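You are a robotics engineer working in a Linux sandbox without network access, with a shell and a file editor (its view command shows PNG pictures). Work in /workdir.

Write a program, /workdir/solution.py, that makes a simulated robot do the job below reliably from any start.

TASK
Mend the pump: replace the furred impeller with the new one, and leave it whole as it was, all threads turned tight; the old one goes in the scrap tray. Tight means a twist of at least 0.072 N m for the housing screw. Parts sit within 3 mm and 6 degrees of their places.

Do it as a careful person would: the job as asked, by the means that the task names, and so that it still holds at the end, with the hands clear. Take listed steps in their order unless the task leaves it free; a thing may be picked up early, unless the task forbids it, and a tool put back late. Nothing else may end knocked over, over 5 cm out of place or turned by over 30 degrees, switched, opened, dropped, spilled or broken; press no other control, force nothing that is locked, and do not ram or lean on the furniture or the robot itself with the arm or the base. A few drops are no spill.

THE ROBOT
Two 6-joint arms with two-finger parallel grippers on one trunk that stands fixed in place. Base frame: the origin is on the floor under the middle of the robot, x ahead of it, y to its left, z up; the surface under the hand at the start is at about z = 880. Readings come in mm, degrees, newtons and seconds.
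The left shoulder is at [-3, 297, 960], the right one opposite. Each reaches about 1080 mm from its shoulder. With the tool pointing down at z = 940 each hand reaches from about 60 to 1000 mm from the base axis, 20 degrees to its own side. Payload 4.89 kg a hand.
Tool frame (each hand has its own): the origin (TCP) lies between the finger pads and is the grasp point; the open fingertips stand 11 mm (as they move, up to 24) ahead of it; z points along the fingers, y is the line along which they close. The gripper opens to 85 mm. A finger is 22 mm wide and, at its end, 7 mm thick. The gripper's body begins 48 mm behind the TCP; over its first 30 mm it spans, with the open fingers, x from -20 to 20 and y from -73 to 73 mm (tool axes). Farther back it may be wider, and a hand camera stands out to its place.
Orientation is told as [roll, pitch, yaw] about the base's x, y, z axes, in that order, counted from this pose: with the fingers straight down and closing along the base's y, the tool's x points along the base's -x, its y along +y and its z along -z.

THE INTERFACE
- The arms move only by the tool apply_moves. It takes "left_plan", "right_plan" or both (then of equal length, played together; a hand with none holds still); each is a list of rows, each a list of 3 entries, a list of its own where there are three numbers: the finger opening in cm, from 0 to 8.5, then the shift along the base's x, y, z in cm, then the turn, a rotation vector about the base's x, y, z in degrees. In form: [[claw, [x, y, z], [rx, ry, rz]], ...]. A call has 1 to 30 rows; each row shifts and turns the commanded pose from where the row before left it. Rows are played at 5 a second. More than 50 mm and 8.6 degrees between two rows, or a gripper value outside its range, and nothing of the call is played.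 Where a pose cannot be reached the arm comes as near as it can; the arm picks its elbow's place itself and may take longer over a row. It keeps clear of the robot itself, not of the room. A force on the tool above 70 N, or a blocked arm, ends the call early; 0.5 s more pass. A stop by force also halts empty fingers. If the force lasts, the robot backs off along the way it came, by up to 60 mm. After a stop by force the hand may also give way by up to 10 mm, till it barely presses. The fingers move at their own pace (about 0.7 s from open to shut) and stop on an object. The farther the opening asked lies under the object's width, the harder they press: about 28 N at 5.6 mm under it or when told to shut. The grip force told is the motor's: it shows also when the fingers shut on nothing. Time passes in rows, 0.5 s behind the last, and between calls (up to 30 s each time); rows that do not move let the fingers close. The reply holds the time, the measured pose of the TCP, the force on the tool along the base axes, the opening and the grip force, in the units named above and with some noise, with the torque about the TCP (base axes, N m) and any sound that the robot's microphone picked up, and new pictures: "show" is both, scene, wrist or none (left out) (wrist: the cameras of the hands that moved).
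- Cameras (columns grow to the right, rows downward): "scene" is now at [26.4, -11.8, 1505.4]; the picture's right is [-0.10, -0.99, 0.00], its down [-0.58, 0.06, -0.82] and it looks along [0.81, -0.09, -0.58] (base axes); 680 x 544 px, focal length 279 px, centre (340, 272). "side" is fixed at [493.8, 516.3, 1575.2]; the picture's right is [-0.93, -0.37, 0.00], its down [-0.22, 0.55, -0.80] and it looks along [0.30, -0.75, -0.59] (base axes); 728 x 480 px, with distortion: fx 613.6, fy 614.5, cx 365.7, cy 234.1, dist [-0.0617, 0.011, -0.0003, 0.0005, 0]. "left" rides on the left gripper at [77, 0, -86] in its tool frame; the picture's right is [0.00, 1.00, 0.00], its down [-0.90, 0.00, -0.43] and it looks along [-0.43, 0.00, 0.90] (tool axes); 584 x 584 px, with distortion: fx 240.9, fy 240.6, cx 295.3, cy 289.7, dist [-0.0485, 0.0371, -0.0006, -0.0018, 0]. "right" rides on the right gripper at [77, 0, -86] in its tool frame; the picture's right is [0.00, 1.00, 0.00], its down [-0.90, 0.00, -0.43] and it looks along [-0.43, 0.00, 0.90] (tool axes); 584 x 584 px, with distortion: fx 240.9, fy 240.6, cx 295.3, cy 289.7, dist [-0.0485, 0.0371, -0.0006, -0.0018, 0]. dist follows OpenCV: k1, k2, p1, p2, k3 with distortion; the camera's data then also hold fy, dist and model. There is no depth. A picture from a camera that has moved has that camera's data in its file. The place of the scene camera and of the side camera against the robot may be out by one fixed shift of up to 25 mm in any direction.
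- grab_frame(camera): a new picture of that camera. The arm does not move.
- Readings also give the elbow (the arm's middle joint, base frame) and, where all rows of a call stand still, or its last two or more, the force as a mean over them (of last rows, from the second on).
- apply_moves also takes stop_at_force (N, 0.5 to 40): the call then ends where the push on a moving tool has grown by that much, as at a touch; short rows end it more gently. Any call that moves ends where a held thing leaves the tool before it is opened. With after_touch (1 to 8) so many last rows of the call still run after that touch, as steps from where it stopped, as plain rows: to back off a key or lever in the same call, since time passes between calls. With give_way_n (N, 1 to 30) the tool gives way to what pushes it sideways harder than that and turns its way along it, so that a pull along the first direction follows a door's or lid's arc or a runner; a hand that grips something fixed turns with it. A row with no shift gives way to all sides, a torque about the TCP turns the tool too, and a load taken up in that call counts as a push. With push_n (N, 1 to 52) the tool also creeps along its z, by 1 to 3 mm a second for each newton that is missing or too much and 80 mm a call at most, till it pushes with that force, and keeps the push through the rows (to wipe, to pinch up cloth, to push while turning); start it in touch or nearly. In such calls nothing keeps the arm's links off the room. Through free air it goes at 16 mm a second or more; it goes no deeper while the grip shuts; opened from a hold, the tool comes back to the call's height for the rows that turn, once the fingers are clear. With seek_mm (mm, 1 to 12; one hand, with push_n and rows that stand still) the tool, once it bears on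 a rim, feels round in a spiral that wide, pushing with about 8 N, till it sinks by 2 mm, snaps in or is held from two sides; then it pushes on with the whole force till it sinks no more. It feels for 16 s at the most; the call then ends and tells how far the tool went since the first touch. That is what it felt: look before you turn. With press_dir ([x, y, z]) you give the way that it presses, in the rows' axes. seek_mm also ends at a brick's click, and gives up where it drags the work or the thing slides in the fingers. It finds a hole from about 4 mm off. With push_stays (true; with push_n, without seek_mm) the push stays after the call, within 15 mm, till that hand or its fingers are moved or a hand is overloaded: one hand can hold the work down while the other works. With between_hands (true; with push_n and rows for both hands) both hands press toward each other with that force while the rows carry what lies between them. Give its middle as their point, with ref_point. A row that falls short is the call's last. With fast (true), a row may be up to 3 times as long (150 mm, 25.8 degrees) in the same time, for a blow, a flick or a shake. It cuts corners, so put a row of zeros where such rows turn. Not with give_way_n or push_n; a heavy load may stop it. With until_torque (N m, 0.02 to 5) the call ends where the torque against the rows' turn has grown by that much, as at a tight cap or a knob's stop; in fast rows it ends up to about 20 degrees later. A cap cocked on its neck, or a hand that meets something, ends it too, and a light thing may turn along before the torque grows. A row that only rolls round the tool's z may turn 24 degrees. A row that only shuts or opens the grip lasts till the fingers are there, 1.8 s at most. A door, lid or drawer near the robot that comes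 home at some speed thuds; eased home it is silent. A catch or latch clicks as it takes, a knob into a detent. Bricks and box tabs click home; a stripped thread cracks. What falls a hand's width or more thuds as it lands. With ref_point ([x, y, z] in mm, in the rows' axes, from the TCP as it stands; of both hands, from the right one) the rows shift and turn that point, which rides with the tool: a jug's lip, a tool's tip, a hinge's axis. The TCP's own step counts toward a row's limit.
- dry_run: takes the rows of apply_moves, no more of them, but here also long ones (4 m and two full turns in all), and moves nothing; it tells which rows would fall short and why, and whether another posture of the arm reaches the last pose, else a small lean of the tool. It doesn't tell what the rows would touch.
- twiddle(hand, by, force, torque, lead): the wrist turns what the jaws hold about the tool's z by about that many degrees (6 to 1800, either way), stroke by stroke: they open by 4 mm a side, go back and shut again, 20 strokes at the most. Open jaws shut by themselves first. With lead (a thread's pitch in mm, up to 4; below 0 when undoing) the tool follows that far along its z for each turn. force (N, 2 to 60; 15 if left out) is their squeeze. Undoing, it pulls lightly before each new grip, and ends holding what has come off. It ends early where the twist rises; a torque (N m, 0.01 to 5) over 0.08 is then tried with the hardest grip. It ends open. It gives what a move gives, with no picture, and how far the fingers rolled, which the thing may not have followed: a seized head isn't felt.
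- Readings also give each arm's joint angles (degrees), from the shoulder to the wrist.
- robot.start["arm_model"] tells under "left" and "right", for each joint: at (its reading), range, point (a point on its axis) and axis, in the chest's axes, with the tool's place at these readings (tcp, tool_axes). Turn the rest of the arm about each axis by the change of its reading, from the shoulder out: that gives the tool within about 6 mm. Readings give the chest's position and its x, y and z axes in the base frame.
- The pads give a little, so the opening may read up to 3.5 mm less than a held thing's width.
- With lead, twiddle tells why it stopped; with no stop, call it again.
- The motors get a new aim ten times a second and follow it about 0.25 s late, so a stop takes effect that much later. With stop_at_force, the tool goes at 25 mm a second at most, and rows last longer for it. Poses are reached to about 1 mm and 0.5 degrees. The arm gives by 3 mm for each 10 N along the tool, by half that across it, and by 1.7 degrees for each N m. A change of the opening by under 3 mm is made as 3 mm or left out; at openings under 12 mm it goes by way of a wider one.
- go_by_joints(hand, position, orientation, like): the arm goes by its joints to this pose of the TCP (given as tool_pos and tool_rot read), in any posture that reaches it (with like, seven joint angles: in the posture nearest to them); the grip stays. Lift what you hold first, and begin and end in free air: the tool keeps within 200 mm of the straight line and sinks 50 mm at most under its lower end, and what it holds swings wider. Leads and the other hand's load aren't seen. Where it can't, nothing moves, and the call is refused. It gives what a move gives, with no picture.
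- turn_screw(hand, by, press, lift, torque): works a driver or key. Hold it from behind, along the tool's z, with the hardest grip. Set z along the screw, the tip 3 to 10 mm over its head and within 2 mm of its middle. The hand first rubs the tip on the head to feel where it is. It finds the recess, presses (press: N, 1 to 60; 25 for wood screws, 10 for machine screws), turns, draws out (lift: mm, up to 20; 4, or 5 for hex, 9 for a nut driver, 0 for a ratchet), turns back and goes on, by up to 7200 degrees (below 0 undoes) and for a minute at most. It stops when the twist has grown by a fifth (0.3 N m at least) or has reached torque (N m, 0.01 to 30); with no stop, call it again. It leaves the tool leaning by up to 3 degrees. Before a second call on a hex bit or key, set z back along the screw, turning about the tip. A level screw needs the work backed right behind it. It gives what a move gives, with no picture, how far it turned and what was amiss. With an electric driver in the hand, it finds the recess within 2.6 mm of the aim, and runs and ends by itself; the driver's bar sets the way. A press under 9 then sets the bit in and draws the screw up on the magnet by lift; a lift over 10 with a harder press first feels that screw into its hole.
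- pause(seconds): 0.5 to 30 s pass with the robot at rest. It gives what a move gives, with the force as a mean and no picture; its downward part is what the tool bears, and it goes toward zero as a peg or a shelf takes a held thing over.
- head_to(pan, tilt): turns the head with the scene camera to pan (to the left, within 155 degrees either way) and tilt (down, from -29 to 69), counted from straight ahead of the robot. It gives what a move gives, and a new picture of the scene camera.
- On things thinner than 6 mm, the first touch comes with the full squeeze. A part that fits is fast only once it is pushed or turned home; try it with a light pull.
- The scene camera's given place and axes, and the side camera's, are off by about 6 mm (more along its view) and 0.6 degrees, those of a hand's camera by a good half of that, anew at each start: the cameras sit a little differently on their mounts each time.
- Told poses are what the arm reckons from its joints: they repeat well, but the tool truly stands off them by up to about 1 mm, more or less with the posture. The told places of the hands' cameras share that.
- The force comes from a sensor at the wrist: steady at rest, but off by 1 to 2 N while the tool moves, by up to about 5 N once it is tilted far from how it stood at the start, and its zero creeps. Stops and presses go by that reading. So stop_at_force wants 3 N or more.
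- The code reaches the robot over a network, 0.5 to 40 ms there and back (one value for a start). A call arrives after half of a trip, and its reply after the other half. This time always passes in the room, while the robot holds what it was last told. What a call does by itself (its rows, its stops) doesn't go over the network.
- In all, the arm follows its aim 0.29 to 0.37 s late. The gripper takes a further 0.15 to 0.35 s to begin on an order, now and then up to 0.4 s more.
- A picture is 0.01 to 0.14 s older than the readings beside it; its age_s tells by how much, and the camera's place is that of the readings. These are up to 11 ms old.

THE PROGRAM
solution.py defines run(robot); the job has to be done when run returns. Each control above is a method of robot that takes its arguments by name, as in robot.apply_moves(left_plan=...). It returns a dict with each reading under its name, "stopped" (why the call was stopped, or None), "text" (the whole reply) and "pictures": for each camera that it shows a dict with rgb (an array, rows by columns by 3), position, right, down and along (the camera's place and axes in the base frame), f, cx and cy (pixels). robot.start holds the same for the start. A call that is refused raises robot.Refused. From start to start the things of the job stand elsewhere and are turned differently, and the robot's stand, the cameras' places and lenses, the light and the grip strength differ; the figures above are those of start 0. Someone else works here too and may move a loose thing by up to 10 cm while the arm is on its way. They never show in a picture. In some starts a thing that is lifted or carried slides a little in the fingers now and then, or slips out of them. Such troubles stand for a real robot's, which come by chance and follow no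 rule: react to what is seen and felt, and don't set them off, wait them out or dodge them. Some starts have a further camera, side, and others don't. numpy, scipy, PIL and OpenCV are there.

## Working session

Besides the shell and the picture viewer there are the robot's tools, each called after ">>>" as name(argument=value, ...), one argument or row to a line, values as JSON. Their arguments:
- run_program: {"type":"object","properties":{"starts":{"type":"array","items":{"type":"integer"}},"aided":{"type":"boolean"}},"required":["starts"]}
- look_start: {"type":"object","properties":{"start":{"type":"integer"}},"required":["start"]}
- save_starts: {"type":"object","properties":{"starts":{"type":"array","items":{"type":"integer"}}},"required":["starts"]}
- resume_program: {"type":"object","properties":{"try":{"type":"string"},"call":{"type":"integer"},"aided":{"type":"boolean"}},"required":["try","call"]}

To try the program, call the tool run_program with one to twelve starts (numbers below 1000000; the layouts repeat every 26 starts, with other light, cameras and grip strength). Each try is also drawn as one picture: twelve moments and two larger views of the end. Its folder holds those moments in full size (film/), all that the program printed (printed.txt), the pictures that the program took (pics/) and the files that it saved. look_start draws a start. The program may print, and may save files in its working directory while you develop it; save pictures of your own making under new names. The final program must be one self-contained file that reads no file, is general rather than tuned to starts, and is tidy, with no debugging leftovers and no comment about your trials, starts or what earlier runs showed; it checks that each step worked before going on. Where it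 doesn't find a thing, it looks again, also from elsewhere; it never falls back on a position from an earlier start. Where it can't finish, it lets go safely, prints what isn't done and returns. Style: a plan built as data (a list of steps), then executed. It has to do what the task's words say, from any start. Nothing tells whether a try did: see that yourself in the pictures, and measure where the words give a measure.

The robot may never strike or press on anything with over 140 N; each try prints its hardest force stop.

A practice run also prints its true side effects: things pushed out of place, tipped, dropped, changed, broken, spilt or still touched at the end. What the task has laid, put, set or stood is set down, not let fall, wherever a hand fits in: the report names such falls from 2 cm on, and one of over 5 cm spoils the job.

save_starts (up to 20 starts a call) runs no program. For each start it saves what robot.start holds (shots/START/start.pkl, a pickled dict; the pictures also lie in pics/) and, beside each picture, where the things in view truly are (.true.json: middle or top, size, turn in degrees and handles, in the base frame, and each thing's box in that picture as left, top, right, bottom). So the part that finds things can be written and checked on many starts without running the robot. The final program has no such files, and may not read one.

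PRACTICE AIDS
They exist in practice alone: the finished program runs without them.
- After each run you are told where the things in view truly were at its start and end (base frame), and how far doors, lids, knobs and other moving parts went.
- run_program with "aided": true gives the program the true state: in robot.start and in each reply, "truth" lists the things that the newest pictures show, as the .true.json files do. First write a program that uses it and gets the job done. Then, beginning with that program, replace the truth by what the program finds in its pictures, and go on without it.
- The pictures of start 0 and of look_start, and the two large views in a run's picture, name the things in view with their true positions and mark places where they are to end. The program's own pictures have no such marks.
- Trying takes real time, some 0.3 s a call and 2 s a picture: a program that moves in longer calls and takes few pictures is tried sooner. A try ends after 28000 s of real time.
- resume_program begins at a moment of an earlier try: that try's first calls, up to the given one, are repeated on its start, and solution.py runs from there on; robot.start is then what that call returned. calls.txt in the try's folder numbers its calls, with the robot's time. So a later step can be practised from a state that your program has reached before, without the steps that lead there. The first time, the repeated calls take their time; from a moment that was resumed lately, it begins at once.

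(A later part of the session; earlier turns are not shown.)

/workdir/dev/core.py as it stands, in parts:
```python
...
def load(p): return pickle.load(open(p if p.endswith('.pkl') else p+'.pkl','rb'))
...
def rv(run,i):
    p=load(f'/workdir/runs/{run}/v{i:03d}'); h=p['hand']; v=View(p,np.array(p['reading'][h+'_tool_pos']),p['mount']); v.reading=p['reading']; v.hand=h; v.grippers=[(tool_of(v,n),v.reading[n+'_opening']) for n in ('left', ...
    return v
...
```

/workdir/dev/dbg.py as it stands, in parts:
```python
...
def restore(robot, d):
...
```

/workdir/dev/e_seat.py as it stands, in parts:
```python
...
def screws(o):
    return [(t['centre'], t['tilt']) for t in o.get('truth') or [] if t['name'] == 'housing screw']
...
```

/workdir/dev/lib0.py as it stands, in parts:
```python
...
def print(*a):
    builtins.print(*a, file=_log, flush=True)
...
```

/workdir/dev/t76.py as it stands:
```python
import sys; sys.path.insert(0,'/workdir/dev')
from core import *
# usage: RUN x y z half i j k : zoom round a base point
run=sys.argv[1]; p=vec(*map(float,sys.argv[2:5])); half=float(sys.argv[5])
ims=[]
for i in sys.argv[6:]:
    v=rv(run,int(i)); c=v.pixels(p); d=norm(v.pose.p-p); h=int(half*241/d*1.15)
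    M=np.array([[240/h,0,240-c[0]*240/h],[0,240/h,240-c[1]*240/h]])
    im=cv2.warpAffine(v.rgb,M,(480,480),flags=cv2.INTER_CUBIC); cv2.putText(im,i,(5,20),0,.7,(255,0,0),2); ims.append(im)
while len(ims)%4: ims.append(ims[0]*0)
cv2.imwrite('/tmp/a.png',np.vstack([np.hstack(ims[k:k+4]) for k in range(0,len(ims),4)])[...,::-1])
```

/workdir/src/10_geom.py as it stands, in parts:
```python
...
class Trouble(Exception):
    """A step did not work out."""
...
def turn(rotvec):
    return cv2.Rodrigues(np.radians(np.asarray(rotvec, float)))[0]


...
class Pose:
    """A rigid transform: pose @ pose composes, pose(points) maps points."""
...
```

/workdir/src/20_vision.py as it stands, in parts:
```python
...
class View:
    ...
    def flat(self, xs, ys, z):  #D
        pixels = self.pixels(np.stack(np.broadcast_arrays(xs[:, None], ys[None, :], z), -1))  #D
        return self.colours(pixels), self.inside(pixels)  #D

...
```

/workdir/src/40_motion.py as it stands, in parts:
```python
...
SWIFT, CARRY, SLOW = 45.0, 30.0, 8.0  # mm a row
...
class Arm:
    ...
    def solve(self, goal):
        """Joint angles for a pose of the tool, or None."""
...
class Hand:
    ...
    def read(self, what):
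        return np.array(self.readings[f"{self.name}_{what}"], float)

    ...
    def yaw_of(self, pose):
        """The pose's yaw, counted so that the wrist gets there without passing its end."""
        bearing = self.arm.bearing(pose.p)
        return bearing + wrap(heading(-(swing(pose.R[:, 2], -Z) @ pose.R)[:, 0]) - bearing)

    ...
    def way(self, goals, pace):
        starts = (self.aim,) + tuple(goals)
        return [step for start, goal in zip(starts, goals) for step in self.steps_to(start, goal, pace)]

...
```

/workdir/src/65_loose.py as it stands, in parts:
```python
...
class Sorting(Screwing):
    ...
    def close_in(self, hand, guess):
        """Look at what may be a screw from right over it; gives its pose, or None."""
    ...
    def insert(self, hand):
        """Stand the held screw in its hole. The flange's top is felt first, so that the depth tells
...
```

```bash
cd /workdir && echo 374; sed -n '/STEP fit the new impeller/,/STEP fit the strainer/p' runs/053_start374/log.txt | grep -v "^    T [^n]\|sink\|share 0.[0-3]" | cut -c1-190 | head -70; echo; tail -50 runs/053_start374/log.txt | grep -v "^    T " | cut -c1-190; python3 - <<'E'
import ast,glob
for f in sorted(glob.glob('/workdir/runs/053_start374/step_12*.txt')):
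    d=ast.literal_eval(open(f).read()); print(f[-14:], d['_hands']['right']['aim'])
E
```

```text
374
STEP fit the new impeller t 720.4
  pic 66 left
  pic 67 left
plate [795.31  28.78 955.24] 0.41 0.64
  pic 68 left
      fit new impeller [ 719.39 -114.35  891.08] -28.6 22.9 share 0.9 colour 1.0
grip for new impeller 0 0 8.0
  pic 69 left
TROUBLE the new impeller is no longer where it was seen t 735.3
    T new impeller [641.0, -64.0, 893.0] 172.0 0 [880.0, 907.0]
STEP fit the new impeller t 740.6
  pic 70 left
  pic 71 left
plate [795.5   28.72 955.24] 0.46 0.61
  pic 72 left
      fit new impeller [640.61 -65.08 879.52] 1.5 0.1 share 0.62 colour 1.0
  pic 73 left
      fit new impeller [640.61 -65.75 878.  ] 4.6 0.5 share 0.64 colour 1.0
      fit new impeller [640.62 -65.75 878.01] -15.0 0.5 share 0.62 colour 1.0
grip for new impeller 0 0 8.0
  pic 74 left
      fit new impeller [640.67 -64.69 880.92] -38.0 0.3 share 0.58 colour 1.0
      fit new impeller [641.16 -65.22 879.24] -37.8 0.0 share 0.59 colour 1.0
    T new impeller [641.0, -64.0, 893.0] 172.0 0 [880.0, 907.0]
grip t 777.2 left [640.7, -64.5, 917.2] [0.2, -0.2, -62.5] F [-0.6, 0.6, 0.6] T [-0.08, -0.08, 0.0] op 15.6 41.8 J 69.0 -32.8 
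INJECT new impeller left t 783.8 at [ 795.06   28.52 1003.13]
TROUBLE the new impeller has slipped out of the left hand t 787.5
    T new impeller [795.0, 30.0, 969.0] -144.0 0 [956.0, 983.0]
STEP fit the new impeller t 792.1
  pic 75 left
  pic 76 left
plate [795.51  28.75 955.24] 0.2 0.46
  pic 77 left
      fit new impeller [795.5   29.48 957.42] -32.9 0.7 share 0.67 colour 1.0
  pic 78 left
      fit new impeller [795.16  29.86 959.39] -32.4 0.7 share 0.66 colour 1.0
grip for new impeller 0 0 8.0
  pic 79 left
      fit new impeller [795.17  29.3  957.86] -32.7 0.7 share 0.56 colour 1.0
    T new impeller [795.0, 30.0, 969.0] -144.0 0 [956.0, 983.0]
grip t 823.4 left [796.1, 28.9, 996.1] [-0.1, -0.6, -28.4] F [-0.5, -0.5, 0.7] T [0.07, -0.07, 0.01] op 15.2 41.6 J 38.5 -9.7 
  pic 80 left
      in hand new impeller jump 0.88 [0.45 0.   0.26] [0.71 0.   0.26] -0.11 pad 1.29 0.56
    T new impeller [796.0, 28.0, 1002.0] -171.0 1 [988.0, 1016.0]
      reckoned [795.35  28.99 990.57]
   STOP left 834.5 stopped in row 6 (left hand): the force on the tool changed by as much as was asked; the commanded pose now lies on the row's line, as far along as th
put t 834.5 left [796.2, 28.2, 1016.6] [0.0, -0.5, -56.0] F [0.4, 0.3, 0.6] T [-0.05, 0.04, -0.03] op 15.2 41.6 J 34.6 -37.3 stopped in row 6 (left hand): the force on the tool changed by as
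      left [ 0.08  0.34 23.12]
seek t 853.9 left [795.9, 28.5, 996.2] [0.1, -0.1, -55.6] F [-7.3, 10.9, 9.7] T [0.13, 0.17, -0.08] op 14.8 41.6 J 37.3 -36.8 
    X left joints allow a turn about the tool's z of: [130.0, -210.0]
      left [-0.32  0.9   2.73]
seek t 871.8 left [797.5, 28.0, 995.6] [-0.1, -0.1, -55.3] F [-9.4, 13.3, 9.8] T [0.16, 0.0, 0.06] op 14.8 41.9 J 36.5 -36.6 
    X left joints allow a turn about the tool's z of: [130.0, -210.0]
      left [1.17 0.32 2.13]
TROUBLE the left hand fell short of its goal t 874.9
    T new impeller [797.0, 29.0, 969.0] -167.0 0 [956.0, 983.0]
STEP fit the new impeller t 880.0
  pic 81 left
      fit new impeller [796.25  29.37 959.48] -55.6 0.9 share 0.7 colour 1.0
grip for new impeller 0 0 8.0
  pic 82 left
      fit new impeller [796.25  28.77 957.53] -55.2 0.6 share 0.6 colour 1.0
    T new impeller [797.0, 29.0, 969.0] -167.0 0 [956.0, 983.0]
grip t 891.8 left [796.4, 29.3, 995.2] [-0.3, 0.0, -27.8] F [0.4, 0.5, 0.8] T [-0.09, 0.03, -0.01] op 16.0 42.1 J 37.4 -9.2 
  pic 83 left
      in hand new impeller jump 1.26 [ 0.4  -0.    0.32] [0.94 0.   0.32] -0.01 pad -0.05 0.48
    T new impeller [796.0, 29.0, 1002.0] -172.0 0 [989.0, 1016.0]
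      reckoned [795.45  29.04 990.23]
   STOP left 902.2 stopped in row 7 (left hand): the force on the tool changed by as much as was asked; the commanded pose now lies on the row's line, as far along as th
put t 902.2 left [795.9, 28.3, 1015.8] [0.1, 0.4, -32.3] F [-0.6, 0.7, 0.2] T [-0.11, -0.1, -0.03] op 16.0 41.6 J 33.0 -13.5 stopped in row 7 (left hand): the force on the tool changed by as

      hole [795.93 -19.87 955.24] level fit [0.62 3.08 0.  ]
      pump [ 0.61  3.23 -0.1 ] 0.84
      mid [795.56 -34.67 983.26]
grip t 1245.5 right [800.0, -34.8, 977.4] [-1.4, 78.3, -81.0] F [-2.7, -0.8, 0.5] T [0.04, -0.05, -0.49] op 0.0 31.4 J 57.0 51.8 
TROUBLE the screw is not to be found t 1245.5
STEP put in the right screw t 1249.8
TROUBLE the right hand fell short of its goal t 1258.7
STEP put in the right screw t 1263.4
TROUBLE the right hand fell short of its goal t 1265.2
/step_1207.txt ('pose', [813.2999999999998, -106.99999999999999, 993.4000000000002], [[-0.034702049396077905, 0.9848538092600869, -0.1698786100532042], [0.2119127851293024, 0.17336692892426372, 0.9617883756077069], [0.9766722783341679, -0.0026234216713570957, -0.214719301396684]])
/step_1249.txt ('pose', [813.2999999999996, -107.0, 992.6], [[-0.03172292206605132, 0.9836508819525545, -0.17726984698349912], [0.2002906472444499, 0.180017763050353, 0.9630562089580994], [0.9792228106217659, -0.004954535327244991, -0.20272676127660233]])
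/step_1263.txt ('pose', [722.7, 4.7, 1071.4], [[0.9602805222087022, -0.2789911060392291, -0.0050280630057450764], [-0.2789872816981774, -0.960293685676943, 0.001460787340509148], [-0.00523596383141958, 1.0842021724855044e-19, -0.9999862922474267]])
4/step_129.txt ('pose', [609.8, -370.59999999999997, 1244.6], [[-0.9999923845803571, 0.0034936922512054367, 0.0017392227415599349], [0.0034906460986589443, 0.9999923739472356, -0.001751410056411937], [-0.0017453283658983086, -0.0017453257076118658, -0.9999969538288951]])
```

```bash
cd /workdir && cat > /tmp/t.py <<'E'
import sys,ast; sys.path.insert(0,'/workdir/dev')
from core import *
os.chdir('/tmp'); exec(open('/workdir/dev/dbg.py').read())
def log(*a): print(*[np.round(x, 2) if isinstance(x, (np.ndarray, float)) else x for x in a])
for run,ts in (('053_start374',(1207,1249,1263)),('053_start373',(1235,1249))):
  for t in ts:
    d=ast.literal_eval(open(f'/workdir/runs/{run}/step_{t}.txt').read())
    class Rb:
        def pause(self,seconds): return load('/workdir/shots/10/start')
    job=restore(Rb(),d); hand=job.right
    def look(*goals,**k):
        c=hand.aim; print(run,t,'goals',[(np.round(g.p),round(hand.yaw_of(g))) for g in (c,)+goals])
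        for sh,by in hand.way(goals,SWIFT):
            c=Pose(c.p+sh,turn(by)@c.R); q=hand.arm.solve(c); 
            if t in (1249,1263) and run[-1]=='4': print('    ',np.round(c.p),None if q is None else np.round(q))
        raise Trouble()
    hand.look=look
    try: job.close_in(hand,job.screws[-1].pose)
    except Trouble: pass
print(hand.arm.limits)
E
python3 /tmp/t.py; grep -h "no longer where\|not to be found" runs/04*/printed.txt runs/05[0-2]*/printed.txt | sort | uniq -c
```

```text
053_start374 1207 goals [(array([ 813., -107.,  993.]), -80), (array([ 813., -107., 1077.]), -80), (array([ 776.,  -91., 1077.]), -106), (array([776., -91., 996.]), -106)]
053_start374 1249 goals [(array([ 813., -107.,  993.]), -80), (array([ 813., -107., 1077.]), -80), (array([ 723.,    5., 1077.]), 164), (array([723.,   5., 996.]), 164)]
     [ 813. -107. 1035.] [-4. 52.  0. 46. 49. 18. 39.]
     [ 813. -107. 1077.] [-4. 52.  0. 41. 43. 18. 39.]
     [ 810. -104. 1077.] [-4. 50.  0. 45. 49. 19. 36.]
     [ 808. -100. 1077.] [-3. 48.  0. 47. 55. 20. 33.]
     [ 805.  -97. 1077.] [-3. 47.  0. 49. 60. 22. 29.]
     [ 802.  -93. 1077.] [-2. 46.  0. 51. 65. 23. 26.]
     [ 799.  -90. 1077.] [-2. 45.  0. 52. 69. 25. 22.]
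     [ 796.  -86. 1077.] [-1. 44.  0. 54. 73. 26. 17.]
     [ 793.  -83. 1077.] [-1. 43.  0. 55. 76. 28. 13.]
     [ 791.  -79. 1077.] [-0. 42.  0. 55. 79. 30.  8.]
     [ 788.  -76. 1077.] [ 1. 41.  0. 56. 81. 33.  3.]
     [ 785.  -72. 1077.] [ 1. 41.  0. 56. 83. 35. -2.]
     [ 782.  -69. 1077.] [ 2. 40.  0. 56. 85. 37. -7.]
     [ 779.  -65. 1077.] [  3.  40.   0.  56.  87.  40. -13.]
     [ 776.  -62. 1077.] [  4.  39.   0.  56.  88.  43. -19.]
     [ 774.  -58. 1077.] [  5.  39.   0.  56.  89.  45. -25.]
     [ 771.  -55. 1077.] [  6.  39.   0.  55.  90.  48. -30.]
     [ 768.  -51. 1077.] [  6.  38.   0.  55.  90.  51. -37.]
     [ 765.  -48. 1077.] [  8.  38.   0.  54.  90.  54. -43.]
     [ 762.  -44. 1077.] [  9.  38.   0.  54.  91.  57. -49.]
     [ 759.  -41. 1077.] [ 10.  38.   0.  53.  91.  60. -55.]
     [ 757.  -37. 1077.] [ 11.  38.   0.  52.  91.  62. -62.]
     [ 754.  -34. 1077.] [ 12.  38.   0.  51.  90.  65. -68.]
     [ 751.  -30. 1077.] [ 13.  39.   0.  50.  90.  68. -74.]
     [ 748.  -27. 1077.] [ 14.  39.   0.  50.  90.  70. -81.]
     [ 745.  -23. 1077.] [ 15.  39.   0.  49.  89.  73. -87.]
     [ 742.  -20. 1077.] [ 16.  39.   0.  48.  89.  76. -94.]
     [ 740.  -16. 1077.] [  17.   40.    0.   47.   88.   78. -101.]
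     [ 737.  -13. 1077.] [  18.   40.    0.   46.   87.   80. -107.]
     [ 734.   -9. 1077.] [  19.   40.    0.   45.   87.   82. -114.]
     [ 731.   -6. 1077.] [  20.   41.    0.   44.   86.   84. -121.]
     [ 728.   -2. 1077.] [  21.   41.    0.   43.   85.   86. -127.]
     [ 725.    1. 1077.] [  22.   42.    0.   42.   84.   88. -134.]
     [ 723.    5. 1077.] [  23.   42.    0.   41.   83.   90. -141.]
     [ 723.    5. 1036.] [  23.   42.    0.   48.   90.   90. -141.]
     [723.   5. 996.] [  23.   42.    0.   53.   95.   90. -141.]
053_start374 1263 goals [(array([ 723.,    5., 1071.]), 164), (array([ 723.,    5., 1077.]), 164), (array([ 723.,    5., 1077.]), 164), (array([723.,   5., 996.]), 164)]
     [ 723.    5. 1077.] [  23.   43.    0.   41.   83.   90. -141.]
     [ 723.    5. 1077.] [  23.   42.    0.   41.   83.   90. -141.]
     [ 723.    5. 1036.] [  23.   42.    0.   48.   90.   90. -141.]
     [723.   5. 996.] [  23.   42.    0.   53.   95.   90. -141.]
053_start373 1235 goals [(array([ 810., -159.,  993.]), -80), (array([ 810., -159., 1077.]), -80), (array([ 722.,  -43., 1077.]), 161), (array([722., -43., 997.]), 161)]
053_start373 1249 goals [(array([ 721.,  -43., 1072.]), 161), (array([ 721.,  -43., 1077.]), 161), (array([ 722.,  -43., 1077.]), 161), (array([722., -43., 997.]), 161)]
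[[-170.  -95.    0.    2.  -66. -170. -175.]
 [ 170.  112.    0.  164.  273.  170.  175.]]
      4 Trying to fit the housing: the housing is not to be found.
      2 Trying to fit the strainer: the strainer is no longer where it was seen.
```

```bash
cd /workdir && for f in runs/05[23]_start*/log.txt runs/047*/log.txt; do grep -A3 "in hand furred" $f | grep "fit scrap tray" | awk '{printf "%s ", $(NF-2)"/"$NF}'; done; echo; for s in 370 373; do grep -B12 "TROUBLE the scrap tray" runs/053_start$s/log.txt | cut -c1-160; done; sed -n '/TROUBLE the screwdriver has slipped/,$p' runs/053_start372/log.txt | grep -v "share 0.[0-4]\|    T " | head; python3 dev/t76.py 053_start372 844 41 905 150 11 12 13 14
```

```text
0.95/1.0 0.75/1.0 0.92/1.0 0.76/1.0 0.72/1.0 0.44/1.0 0.47/1.0 0.75/1.0 0.9/1.0 1.0/1.0 0.95/1.0 0.75/1.0 0.98/1.0 0.73/1.0 0.71/1.0 0.7/1.0 0.32/1.0 0.69/1.0 0.76/1.0 0.9/1.0 0.0/0.0 0.7/1.0 0.66/1.0 0.65/1.0 0.6/1.0 0.78/1.0 0.96/1.0 0.67/1.0 0.9/1.0 0.91/1.0 0.75/1.0 0.63/1.0 1.0/1.0 0.92/1.0 0.74/1.0 0.59/1.0 
      fit furred impeller [803.49 115.74 890.76] -1.4 0.1 share 0.65 colour 1.0
grip for furred impeller 10 0 8.0
  pic 63 right
      fit furred impeller [802.95 114.2  893.71] -0.4 0.6 share 0.37 colour 1.0
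      fit furred impeller [802.36 113.75 894.54] -26.9 0.1 share 0.61 colour 1.0
    T furred impeller [802.0, 114.0, 907.0] -57.0 0 [894.0, 921.0]
grip t 649.9 right [798.7, 112.3, 933.9] [0.0, -10.3, 10.3] F [-0.6, 0.3, 0.7] T [-0.06, -0.07, 0.02] op 14.8 25.3 J 31.0 17.5 
  pic 64 right
      in hand furred impeller jump 1.5 [1.06 0.   0.77] [0.63 0.   0.85] -0.13 pad -6.03 0.42
    T furred impeller [806.0, 120.0, 942.0] -60.0 0 [929.0, 956.0]
      reckoned [806.44 119.68 929.12]
      fit scrap tray [806.33 119.6  890.55] -90.1 0.0 share 0.32 colour 1.0
TROUBLE the scrap tray is no longer where it was seen t 655.7
      fit furred impeller [843.13 100.41 891.37] -4.9 0.3 share 0.94 colour 1.0
grip for furred impeller 25 -60 0.0
  pic 71 right
      fit furred impeller [841.99  98.85 894.22] -4.9 0.3 share 0.88 colour 0.0
      fit furred impeller [842.04  98.84 894.23] -4.8 0.2 share 0.88 colour 1.0
    T furred impeller [842.0, 99.0, 907.0] -95.0 0 [894.0, 921.0]
grip t 732.9 right [833.3, 103.7, 934.7] [0.4, -24.6, -26.1] F [0.1, 0.0, 1.1] T [0.04, -0.01, -0.02] op 14.8 41.4 J 24.8 54.5 
  pic 72 right
      in hand furred impeller jump 0.26 [ 0.04 -0.   -0.1 ] [-0.01  0.   -0.07] 0.44 pad -17.69 0.63
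    T furred impeller [831.0, 120.0, 942.0] -60.0 0 [928.0, 956.0]
      reckoned [830.96 120.2  928.68]
      fit scrap tray [831.18 119.51 889.51] -90.4 0.0 share 0.0 colour 0.0
TROUBLE the scrap tray is no longer where it was seen t 739.8
TROUBLE the screwdriver has slipped out of the right hand t 140.0
STEP undo the left screw t 150.1
  pic 13 right
  pic 14 right
  pic 15 right
      fit screwdriver [952.36  38.27 898.49] -92.2 93.0 share 0.82 colour 1.0
  pic 16 right
      fit screwdriver [946.03  37.03 906.41] -92.2 93.0 share 0.84 colour 1.0
TROUBLE no hand can get at the screwdriver t 189.4
STEP undo the left screw t 189.4
```

View /tmp/a.png

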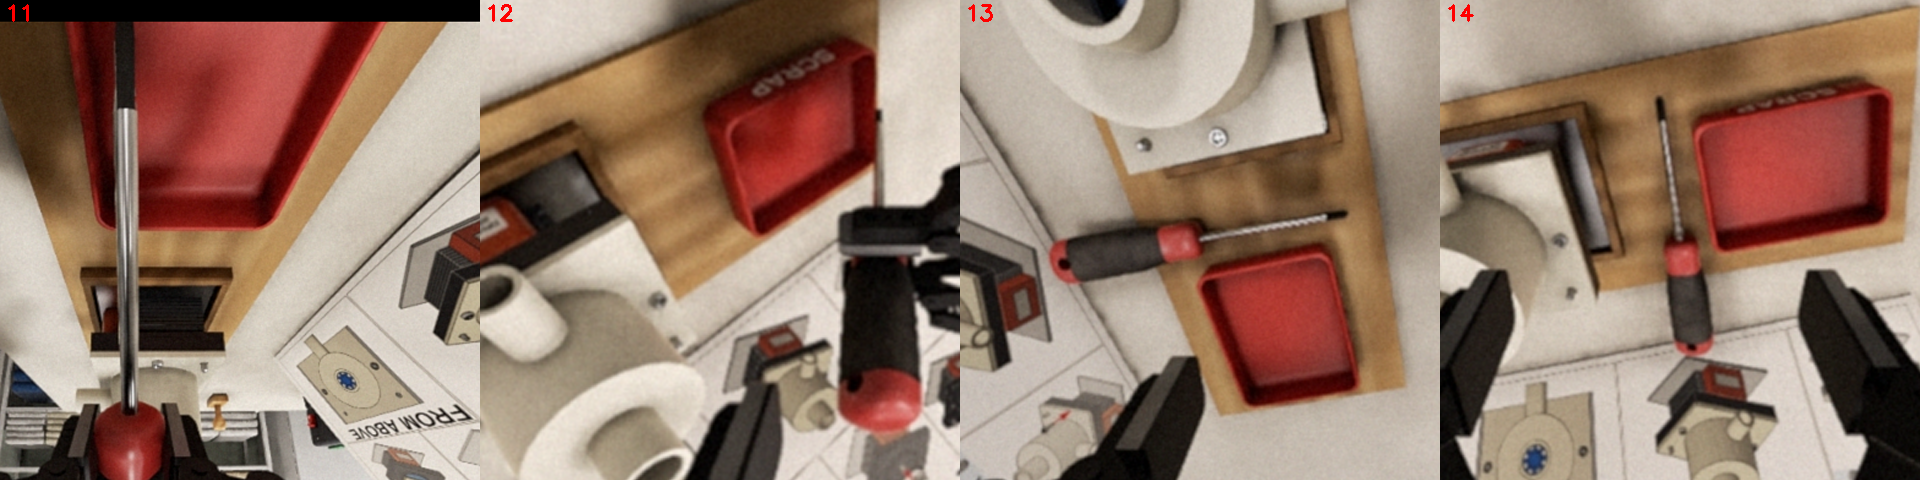

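```bash
cd /workdir && cat > /tmp/t.py <<'E'
import sys; sys.path.insert(0,'/workdir/dev')
from core import *
ims=[]
for i in (13,14,15,16):
    v=rv('053_start372',i)
    xs=np.arange(-90,90,.35); ys=np.arange(-90,90,.35)
    im,_=v.flat(795+xs,-70+ys,902.); im=np.clip(im,0,255).astype(np.uint8).copy()
    for g in range(-80,81,10):
        k=int((g+90)/.35); c=(0,255,0) if g%50==0 else (0,90,255); im[k,::6]=c; im[::6,k]=c
    ims.append(im)
cv2.imwrite('/tmp/a.png',np.hstack(ims)[...,::-1])
E
python3 /tmp/t.py
```

```text
(no output)
```

View /tmp/a.png

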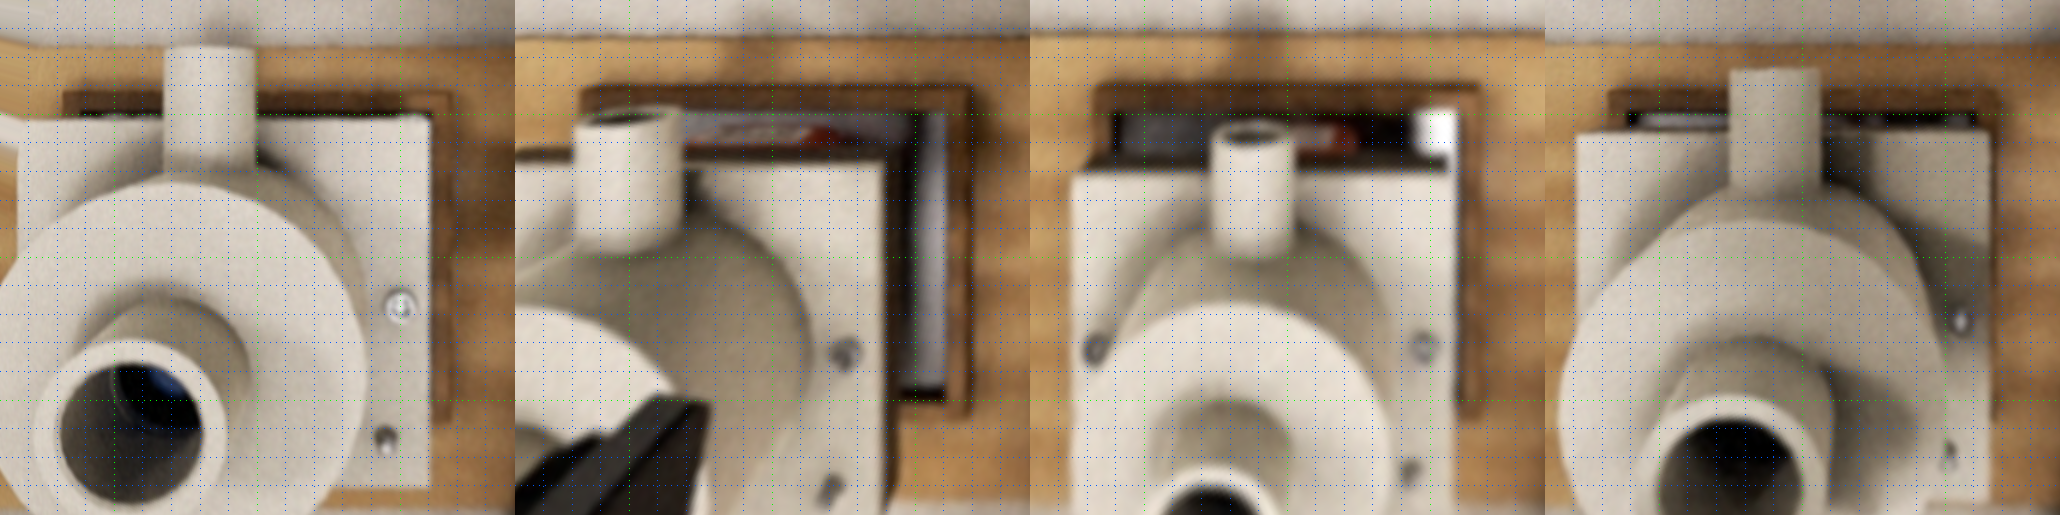

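```bash
cd /workdir && wc -l src/*.py && cat dev/mk.sh && cat src/10_geom.py src/20_vision.py
```

```text
  102 src/10_geom.py
  285 src/20_vision.py
  281 src/30_shapes.py
  321 src/40_motion.py
  212 src/50_bench.py
  388 src/60_screws.py
  159 src/65_loose.py
  232 src/70_job.py
   36 src/80_run.py
 2016 total
#!/bin/bash
# builds an experiment: library + debug helpers + stdin
cd /workdir; cat src/[1-8]*.py dev/dbg.py - > solution.py; python3 -c "import ast;ast.parse(open('solution.py').read())"; date
import math
from collections import Counter, namedtuple
from contextlib import contextmanager
from functools import partial
from itertools import product

import cv2
import numpy as np
from scipy.spatial.transform import Rotation

# ---------------------------------------------------------------------------
# Geometry (mm and degrees throughout)
# ---------------------------------------------------------------------------

X, Y, Z = np.eye(3)
FLAT = X + Y  # keeps the level part of a vector
DOWN = np.diag([-1.0, 1.0, -1.0])  # the tool's axes at orientation [0, 0, 0]


class Trouble(Exception):
    """A step did not work out."""


def vec(*values):
    return np.array(values, float)


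def unit(v):
    return v / np.linalg.norm(v, axis=-1, keepdims=True)


def norm(v):
    return float(np.linalg.norm(v))


def turn(rotvec):
    return cv2.Rodrigues(np.radians(np.asarray(rotvec, float)))[0]


def rotvec(matrix):
    return Rotation.from_matrix(matrix).as_rotvec(degrees=True)


def swing(a, b):
    """The shortest turn that takes direction a to direction b."""
    axis = np.cross(unit(a), unit(b))
    if norm(axis) < 1e-9:
        return np.eye(3)
    return turn(unit(axis) * angle_between(a, b))


def angle_between(a, b):
    return math.degrees(math.atan2(norm(np.cross(a, b)), a @ b))


def heading(v):
    return math.degrees(math.atan2(v[1], v[0]))


def wrap(angle, period=360.0):
    return (angle + period / 2) % period - period / 2


class Pose:
    """A rigid transform: pose @ pose composes, pose(points) maps points."""

    def __init__(self, p=(0, 0, 0), R=None):
        self.p = np.array(p, float)
        self.R = np.eye(3) if R is None else R

    def __matmul__(self, other):
        return Pose(self(other.p), self.R @ other.R)

    def __call__(self, points):
        return np.asarray(points, float) @ self.R.T + self.p

    def inverse(self):
        return Pose(-self.R.T @ self.p, self.R.T)

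    def shifted(self, by):
        return Pose(self.p + by, self.R)

    def turned(self, matrix, about):
        return Pose(about + matrix @ (self.p - about), matrix @ self.R)

    def nudged(self, six):
        """Shifted and turned in its own axes."""
        return self @ Pose(six[:3], turn(six[3:]))

    @property
    def yaw(self):
        return heading(self.R[:, 0])

    @property
    def tilt(self):
        return angle_between(self.R[:, 2], Z)


def upright(p, yaw=0.0):
    return Pose(p, turn(Z * yaw))


# ---------------------------------------------------------------------------
# Pictures, and fitting the edges of known shapes to them
# ---------------------------------------------------------------------------


CAMERA = Pose((77.0, 0.0, -85.5), np.array([[0, -0.9026, -0.4305], [1, 0, 0], [0, -0.4305, 0.9026]]))


class View:
    """One picture with its lens and the pose of its camera."""

    def __init__(self, picture, tcp=None, mount=np.zeros(6), grippers=()):
        self.rgb = picture["rgb"]
        self.grippers = grippers  # the pose and the opening of each
        self.smooth = cv2.GaussianBlur(self.rgb.astype(np.float32), (0, 0), 0.6)
        axes = np.array([picture["right"], picture["down"], picture["along"]], float).T
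        self.told = Pose(picture["position"], Rotation.from_matrix(axes).as_matrix())
        if tcp is not None:  # a hand's camera: tie it to the reading that the hand moves by
            self.told.p = tcp - self.told.R @ (CAMERA.R.T @ -CAMERA.p)
        self.pose = self.told.nudged(mount)
        self.focal = vec(picture["f"], picture.get("fy", picture["f"]))
        self.centre = vec(picture["cx"], picture["cy"]) - PIXEL_OFFSET
        self.dist = np.array(picture.get("dist", np.zeros(5)), float)

    def lens(self, q):
        """Pixels of points in the camera's frame; far outside for those out of sight."""
        xy = np.clip(q[..., :2] / np.maximum(q[..., 2:], 1.0), -1.6, 1.6)
        x, y = xy[..., 0], xy[..., 1]
        k1, k2, p1, p2, k3 = self.dist
        r = x * x + y * y
        bent = np.stack([x * k + 2 * p1 * x * y + p2 * (r + 2 * x * x),
                         y * k + p1 * (r + 2 * y * y) + 2 * p2 * x * y], -1)
        return np.where(q[..., 2:] > 1.0, bent * self.focal + self.centre, -1000.0)

    def pixels(self, points):
        return self.lens(self.pose.inverse()(points))

    def ray(self, pixel):
        matrix = np.array([[self.focal[0], 0, self.centre[0]], [0, self.focal[1], self.centre[1]], [0, 0, 1]])
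        x, y = cv2.undistortPointsIter(np.array(pixel, float).reshape(1, 1, 2), matrix, self.dist,
                                       None, None, (3, 30, 1e-9)).ravel()
        return unit(self.pose.R @ vec(x, y, 1))

    def inside(self, pixels, margin=2.0):
        limit = vec(*self.rgb.shape[1::-1]) - 1 - margin
        return np.all((pixels > margin) & (pixels < limit), axis=-1)

    def colours(self, pixels):
        """Colours at a two-dimensional array of pixels."""
        if not pixels.size:
            return np.zeros(pixels.shape[:2] + (3,))
        return cv2.remap(self.smooth, pixels.astype(np.float32), None, cv2.INTER_CUBIC,
                         borderMode=cv2.BORDER_REPLICATE)

    def colours_of(self, points):
        return np.maximum(self.colours(self.pixels(points[None]))[0], 1)

    def flat(self, xs, ys, z):  #D
        pixels = self.pixels(np.stack(np.broadcast_arrays(xs[:, None], ys[None, :], z), -1))  #D
        return self.colours(pixels), self.inside(pixels)  #D

    def past_grippers(self, shape, pose):
        """The shape of a thing at that pose, without the edges that a gripper hides."""
        def visible(eye):
            samples = whole = shape(eye)
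            for tool, opening in self.grippers:
                in_tool = tool.inverse() @ pose
                samples = unhidden(samples, eye, lambda points: in_gripper(in_tool(points), opening))
            return samples if len(samples) > len(whole) / 4 else whole
        return visible


# An edge sample is a row of 12: point, tangent, outward direction, and the mix
# of colours in which the inner side is the brighter one (zeros: unknown).
ANY = vec(0, 0, 0)
LIGHT = vec(0.2, 0.3, 0.5)
WARM = vec(0.5, 0.2, -1.2)
RED = vec(0.8, -0.9, 0.0)
BLUE = vec(-0.8, 0.0, 1.0)


def edge(points, tangents, outward, mix):
    return np.hstack(np.broadcast_arrays(points, tangents, outward, mix))


def line(a, b, outward, mix=ANY, gap=3.0):
    a, b = np.array(a, float), np.array(b, float)
    count = max(2, int(norm(b - a) / gap))
    share = (np.arange(count)[:, None] + 0.5) / count
    return edge(a + share * (b - a), unit(b - a), np.array(outward, float), mix)


def circle(centre, radius, mix=ANY, count=48, axes=(X, Y)):
    angles = np.linspace(0, 2 * np.pi, count, endpoint=False)[:, None]
    out = np.cos(angles) * axes[0] + np.sin(angles) * axes[1]
    along = np.cos(angles) * axes[1] - np.sin(angles) * axes[0]
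    return edge(np.array(centre, float) + radius * out, along, out, mix)


def arc(eye, z, radius, outward, mix):
    """The part of a ring round the z axis that faces the eye."""
    ring = circle(z * Z, radius, mix, 54)
    ring = ring[np.sum(unit((eye - ring[:, :3]) * FLAT) * ring[:, 6:9], axis=1) > 0.55]
    ring[:, 6:9] = outward
    return ring


def rectangle(half_x, half_y, z, mix=ANY, gap=3.0, corner=2.0):
    a, b = half_x - corner, half_y - corner
    return np.vstack([line((s * half_x, -b, z), (s * half_x, b, z), s * X, mix, gap) for s in (-1, 1)]
                     + [line((-a, s * half_y, z), (a, s * half_y, z), s * Y, mix, gap) for s in (-1, 1)])


def spokes(count, inner, outer, half_width, z, mix):
    """Both long edges of spokes round the z axis, of which one lies along y."""
    rows = []
    for angle in np.arange(count) * 360 / count:
        across, along, _ = turn(Z * angle).T
        rows += [line(z * Z + inner * along + s * half_width * across, z * Z + outer * along + s * half_width * across,
                      s * across, mix) for s in (-1, 1)]
    return np.vstack(rows)


def flanks(eye, profile, mix=ANY, gap=3.0):
    """Both outlines of a body round the z axis; profile lists (z, radius)."""
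    toward = unit(eye * FLAT)
    across = np.cross(Z, toward)
    rows = []
    for (z0, r0), (z1, r1) in zip(profile, profile[1:]):
        slope = (r1 - r0) / (z1 - z0)
        facing = (r0 + slope * (eye[2] - z0)) / norm(eye[:2])
        if abs(facing) < 0.95:
            for side in (-1, 1):
                out = facing * toward + side * math.sqrt(1 - facing ** 2) * across
                rows.append(line(out * r0 + z0 * Z, out * r1 + z1 * Z, out, mix, gap))
    return np.vstack(rows) if rows else np.zeros((0, 12))


def faces_eye(samples, eye):
    return np.sum((eye - samples[:, :3]) * samples[:, 6:9], axis=1) > 0


def within(profile, points):
    """Which points lie inside a body round the z axis."""
    heights, radii = np.array(profile, float).T
    return np.hypot(points[..., 0], points[..., 1]) < np.interp(points[..., 2], heights, radii - 0.5, 0, 0)


def in_gripper(points, opening, margin=3.0):
    """Which points in a tool's frame lie in its gripper, or within the margin of it."""
    x, y, z = np.abs(points[..., 0]) - margin, np.abs(points[..., 1]), points[..., 2] - margin
    fingers = (y > opening / 2 - 1) & (y - margin < opening / 2 + 9 + 0.7 * np.maximum(-points[..., 2], 0)) & (z < 23)
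    return np.where(z > -49, fingers & (x < np.where(z > -19, 11, 19)), (x < 37) & (y - margin < 57) & (z > -250))


def unhidden(samples, eye, solid):
    """The samples that the eye sees; solid(points) tells which points lie inside something."""
    way = eye - samples[:, :3]
    length = np.linalg.norm(way, axis=1, keepdims=True)
    steps = np.hstack([np.minimum(np.geomspace(2, 60, 24), length - 30), np.maximum(length - np.arange(30, 160, 4), 2)])
    return samples[~solid(samples[:, None, :3] + steps[..., None] * unit(way)[:, None]).any(axis=1)]


def in_picture(view, seen, samples):
    """Pixels and outward normals of edge samples; seen maps them to the camera's frame."""
    pixels = view.lens(seen(samples[:, :3]))
    along = view.lens(seen(samples[:, :3] + 0.5 * samples[:, 3:6])) - pixels
    out = view.lens(seen(samples[:, :3] + 0.5 * samples[:, 6:9])) - pixels
    normals = along[:, ::-1] * vec(1, -1) / np.maximum(np.linalg.norm(along, axis=1, keepdims=True), 1e-9)
    return pixels, normals * np.sign(np.sum(normals * out, axis=1, keepdims=True))


def contrast(step, mix):
    """How well colour steps (inner minus outer; samples, places, 3) suit their edges."""
    return np.where(mix.any(axis=1)[:, None], np.einsum("nkc,nc->nk", step, mix),
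                    np.sqrt(np.mean(step ** 2, axis=-1)))


def find_edges(view, seen, samples, reach, floor=5.0):
    """For each sample the best edge within reach pixels: (its pixel, normal, found or not)."""
    pixels, normals = in_picture(view, seen, samples)
    offsets = np.arange(-reach - 1, reach + 1.01, 0.5)
    strip = pixels[:, None] + offsets[None, :, None] * normals[:, None]
    sideways = (normals[:, ::-1] * vec(0.8, -0.8))[:, None]
    profile = (view.colours(strip - sideways) + view.colours(strip) + view.colours(strip + sideways)) / 3
    score = contrast(profile[:, :-2] - profile[:, 2:], samples[:, 9:])
    before, here, after = score[:, :-2], score[:, 1:-1], score[:, 2:]
    offsets = offsets[2:-2]
    peaks = np.where((here >= before) & (here > after) & (here > floor),
                     np.sqrt(np.abs(here)) * np.exp(-0.5 * (offsets / reach) ** 2), 0)
    best = (np.arange(len(samples)), peaks.argmax(axis=1))
    bend = np.minimum(before[best] - 2 * here[best] + after[best], -1e-6)
    shift = offsets[best[1]] + np.clip(0.25 * (before[best] - after[best]) / bend, -0.5, 0.5)
    found = (peaks[best] > 0) & view.inside(pixels, reach + 2)
    return pixels + shift[:, None] * normals, normals, found


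def fit(terms, spread, reaches=(5, 4, 3, 2, 1.5)):
    """Fit unknowns that start at zero and are expected within their spread.

    A term is (view, shape, seen): shape(eye) gives the edge samples of a thing in its own
    frame, and seen(unknowns) its pose in the camera's frame. Gives the unknowns and, for
    each term, the share of its samples that lie on an edge."""
    spread = np.array(spread, float)
    free = np.flatnonzero(spread > 0)
    x = np.zeros(len(spread))
    for reach in reaches:
        matches = []
        for view, shape, seen in terms:
            samples = shape(seen(x).inverse().p)
            goal, normals, found = find_edges(view, seen(x), samples, reach)
            matches.append((view, seen, samples[found, :3], goal[found], normals[found], len(samples)))

        def misses(x):
            return [np.sum((view.lens(seen(x)(points)) - goal) * normals, axis=1)
                    for view, seen, points, goal, normals, _ in matches]

        for _ in range(4):
            miss = np.concatenate(misses(x))
            slopes = np.array([(np.concatenate(misses(x + 0.01 * step)) - miss) / 0.01
                               for step in np.eye(len(x))[free]])
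            weights = 1 / (1 + (miss / (0.25 * reach)) ** 2) ** 2
            x[free] -= np.linalg.solve((slopes * weights) @ slopes.T + np.diag(spread[free] ** -2),
                                       (slopes * weights) @ miss + x[free] / spread[free] ** 2)
    return x, [np.sum(np.abs(miss) < 0.8) / max(1, match[-1]) for miss, match in zip(misses(x), matches)]


SEEN = 0.5  # the share of a thing's edges that must be found
LEVEL = vec(10, 10, 0, 0, 0, 10)  # spread of a thing that stands at a known height


def fit_pose(views, shape, guess, spread=LEVEL, reaches=(5, 4, 3, 2, 1.5)):
    """The pose of one thing near a guess, and the share of its edges found in the worst view."""
    terms = [(view, view.past_grippers(shape, guess),
              lambda x, start=view.pose.inverse() @ guess: start.nudged(x)) for view in views]
    x, shares = fit(terms, spread, reaches)
    return guess.nudged(x), float(min(shares))


def level_grid(span, gap):
    line_up = np.arange(-(span // gap), span // gap + 1) * gap
    return np.stack(np.broadcast_arrays(line_up[:, None], line_up[None, :], 0.0), -1)


def scan(view, shape, guess, turns, span, gap):
    """The poses that suit the picture best: the guess, turned in each way and shifted on a level grid."""
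    grid = level_grid(span, gap)
    shifts = grid.reshape(-1, 3)
    poses = [Pose(guess.p, matrix @ guess.R) for matrix in turns]
    scores = []
    for pose in poses:
        samples = shape(pose.inverse()(view.pose.p))
        samples = samples[np.linspace(0, len(samples) - 1, min(len(samples), 90)).astype(int)]
        inner, outer = (view.pixels(pose(samples[:, None, :3] + s * 0.6 * gap * samples[:, None, 6:9]) + shifts)
                        for s in (-1, 1))
        step = (view.colours(inner) - view.colours(outer)) * view.inside(inner)[..., None]
        scores.append(np.tanh(contrast(step, samples[:, 9:]) / 15).sum(axis=0) / max(1, len(samples)))
    best, which = np.max(scores, axis=0), np.argmax(scores, axis=0)
    square = best.reshape(len(grid), -1)
    peaks = np.flatnonzero(square == cv2.dilate(square, np.ones((5, 5))))
    return [poses[which[i]].shifted(shifts[i]) for i in peaks[np.argsort(-best[peaks])]]


def specks(view, place, span):
    """Small things that stand out from a plain level ground within the span round a place: the points of each."""
    points = place + level_grid(span, 0.7)
    pixels = view.pixels(points)
    picture = np.clip(60 * np.log(view.colours(pixels).clip(0) + 20) - 120, 0, 255).astype(np.uint8)
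    off = cv2.absdiff(picture, cv2.medianBlur(picture, 29)).max(axis=2).clip(0, 16).astype(np.float32)
    odd = (cv2.GaussianBlur(off, (0, 0), 1.1) > 8) | ~view.inside(pixels)
    _, labels, stats, _ = cv2.connectedComponentsWithStats(odd.astype(np.uint8))
    return [points[labels == label] for label, area in enumerate(stats[:, cv2.CC_STAT_AREA]) if 100 < area < 500]


def yaws(step, limit):
    return [turn(Z * angle) for angle in np.arange(-limit, limit, step)]


def tilted(turns, angle):
    """The turns, each also tilted by the angle to all sides."""
    tilts = [np.eye(3)] + [turn(matrix @ X * angle) for matrix in yaws(45, 180)]
    return [tilt @ matrix for tilt in tilts for matrix in turns]
```

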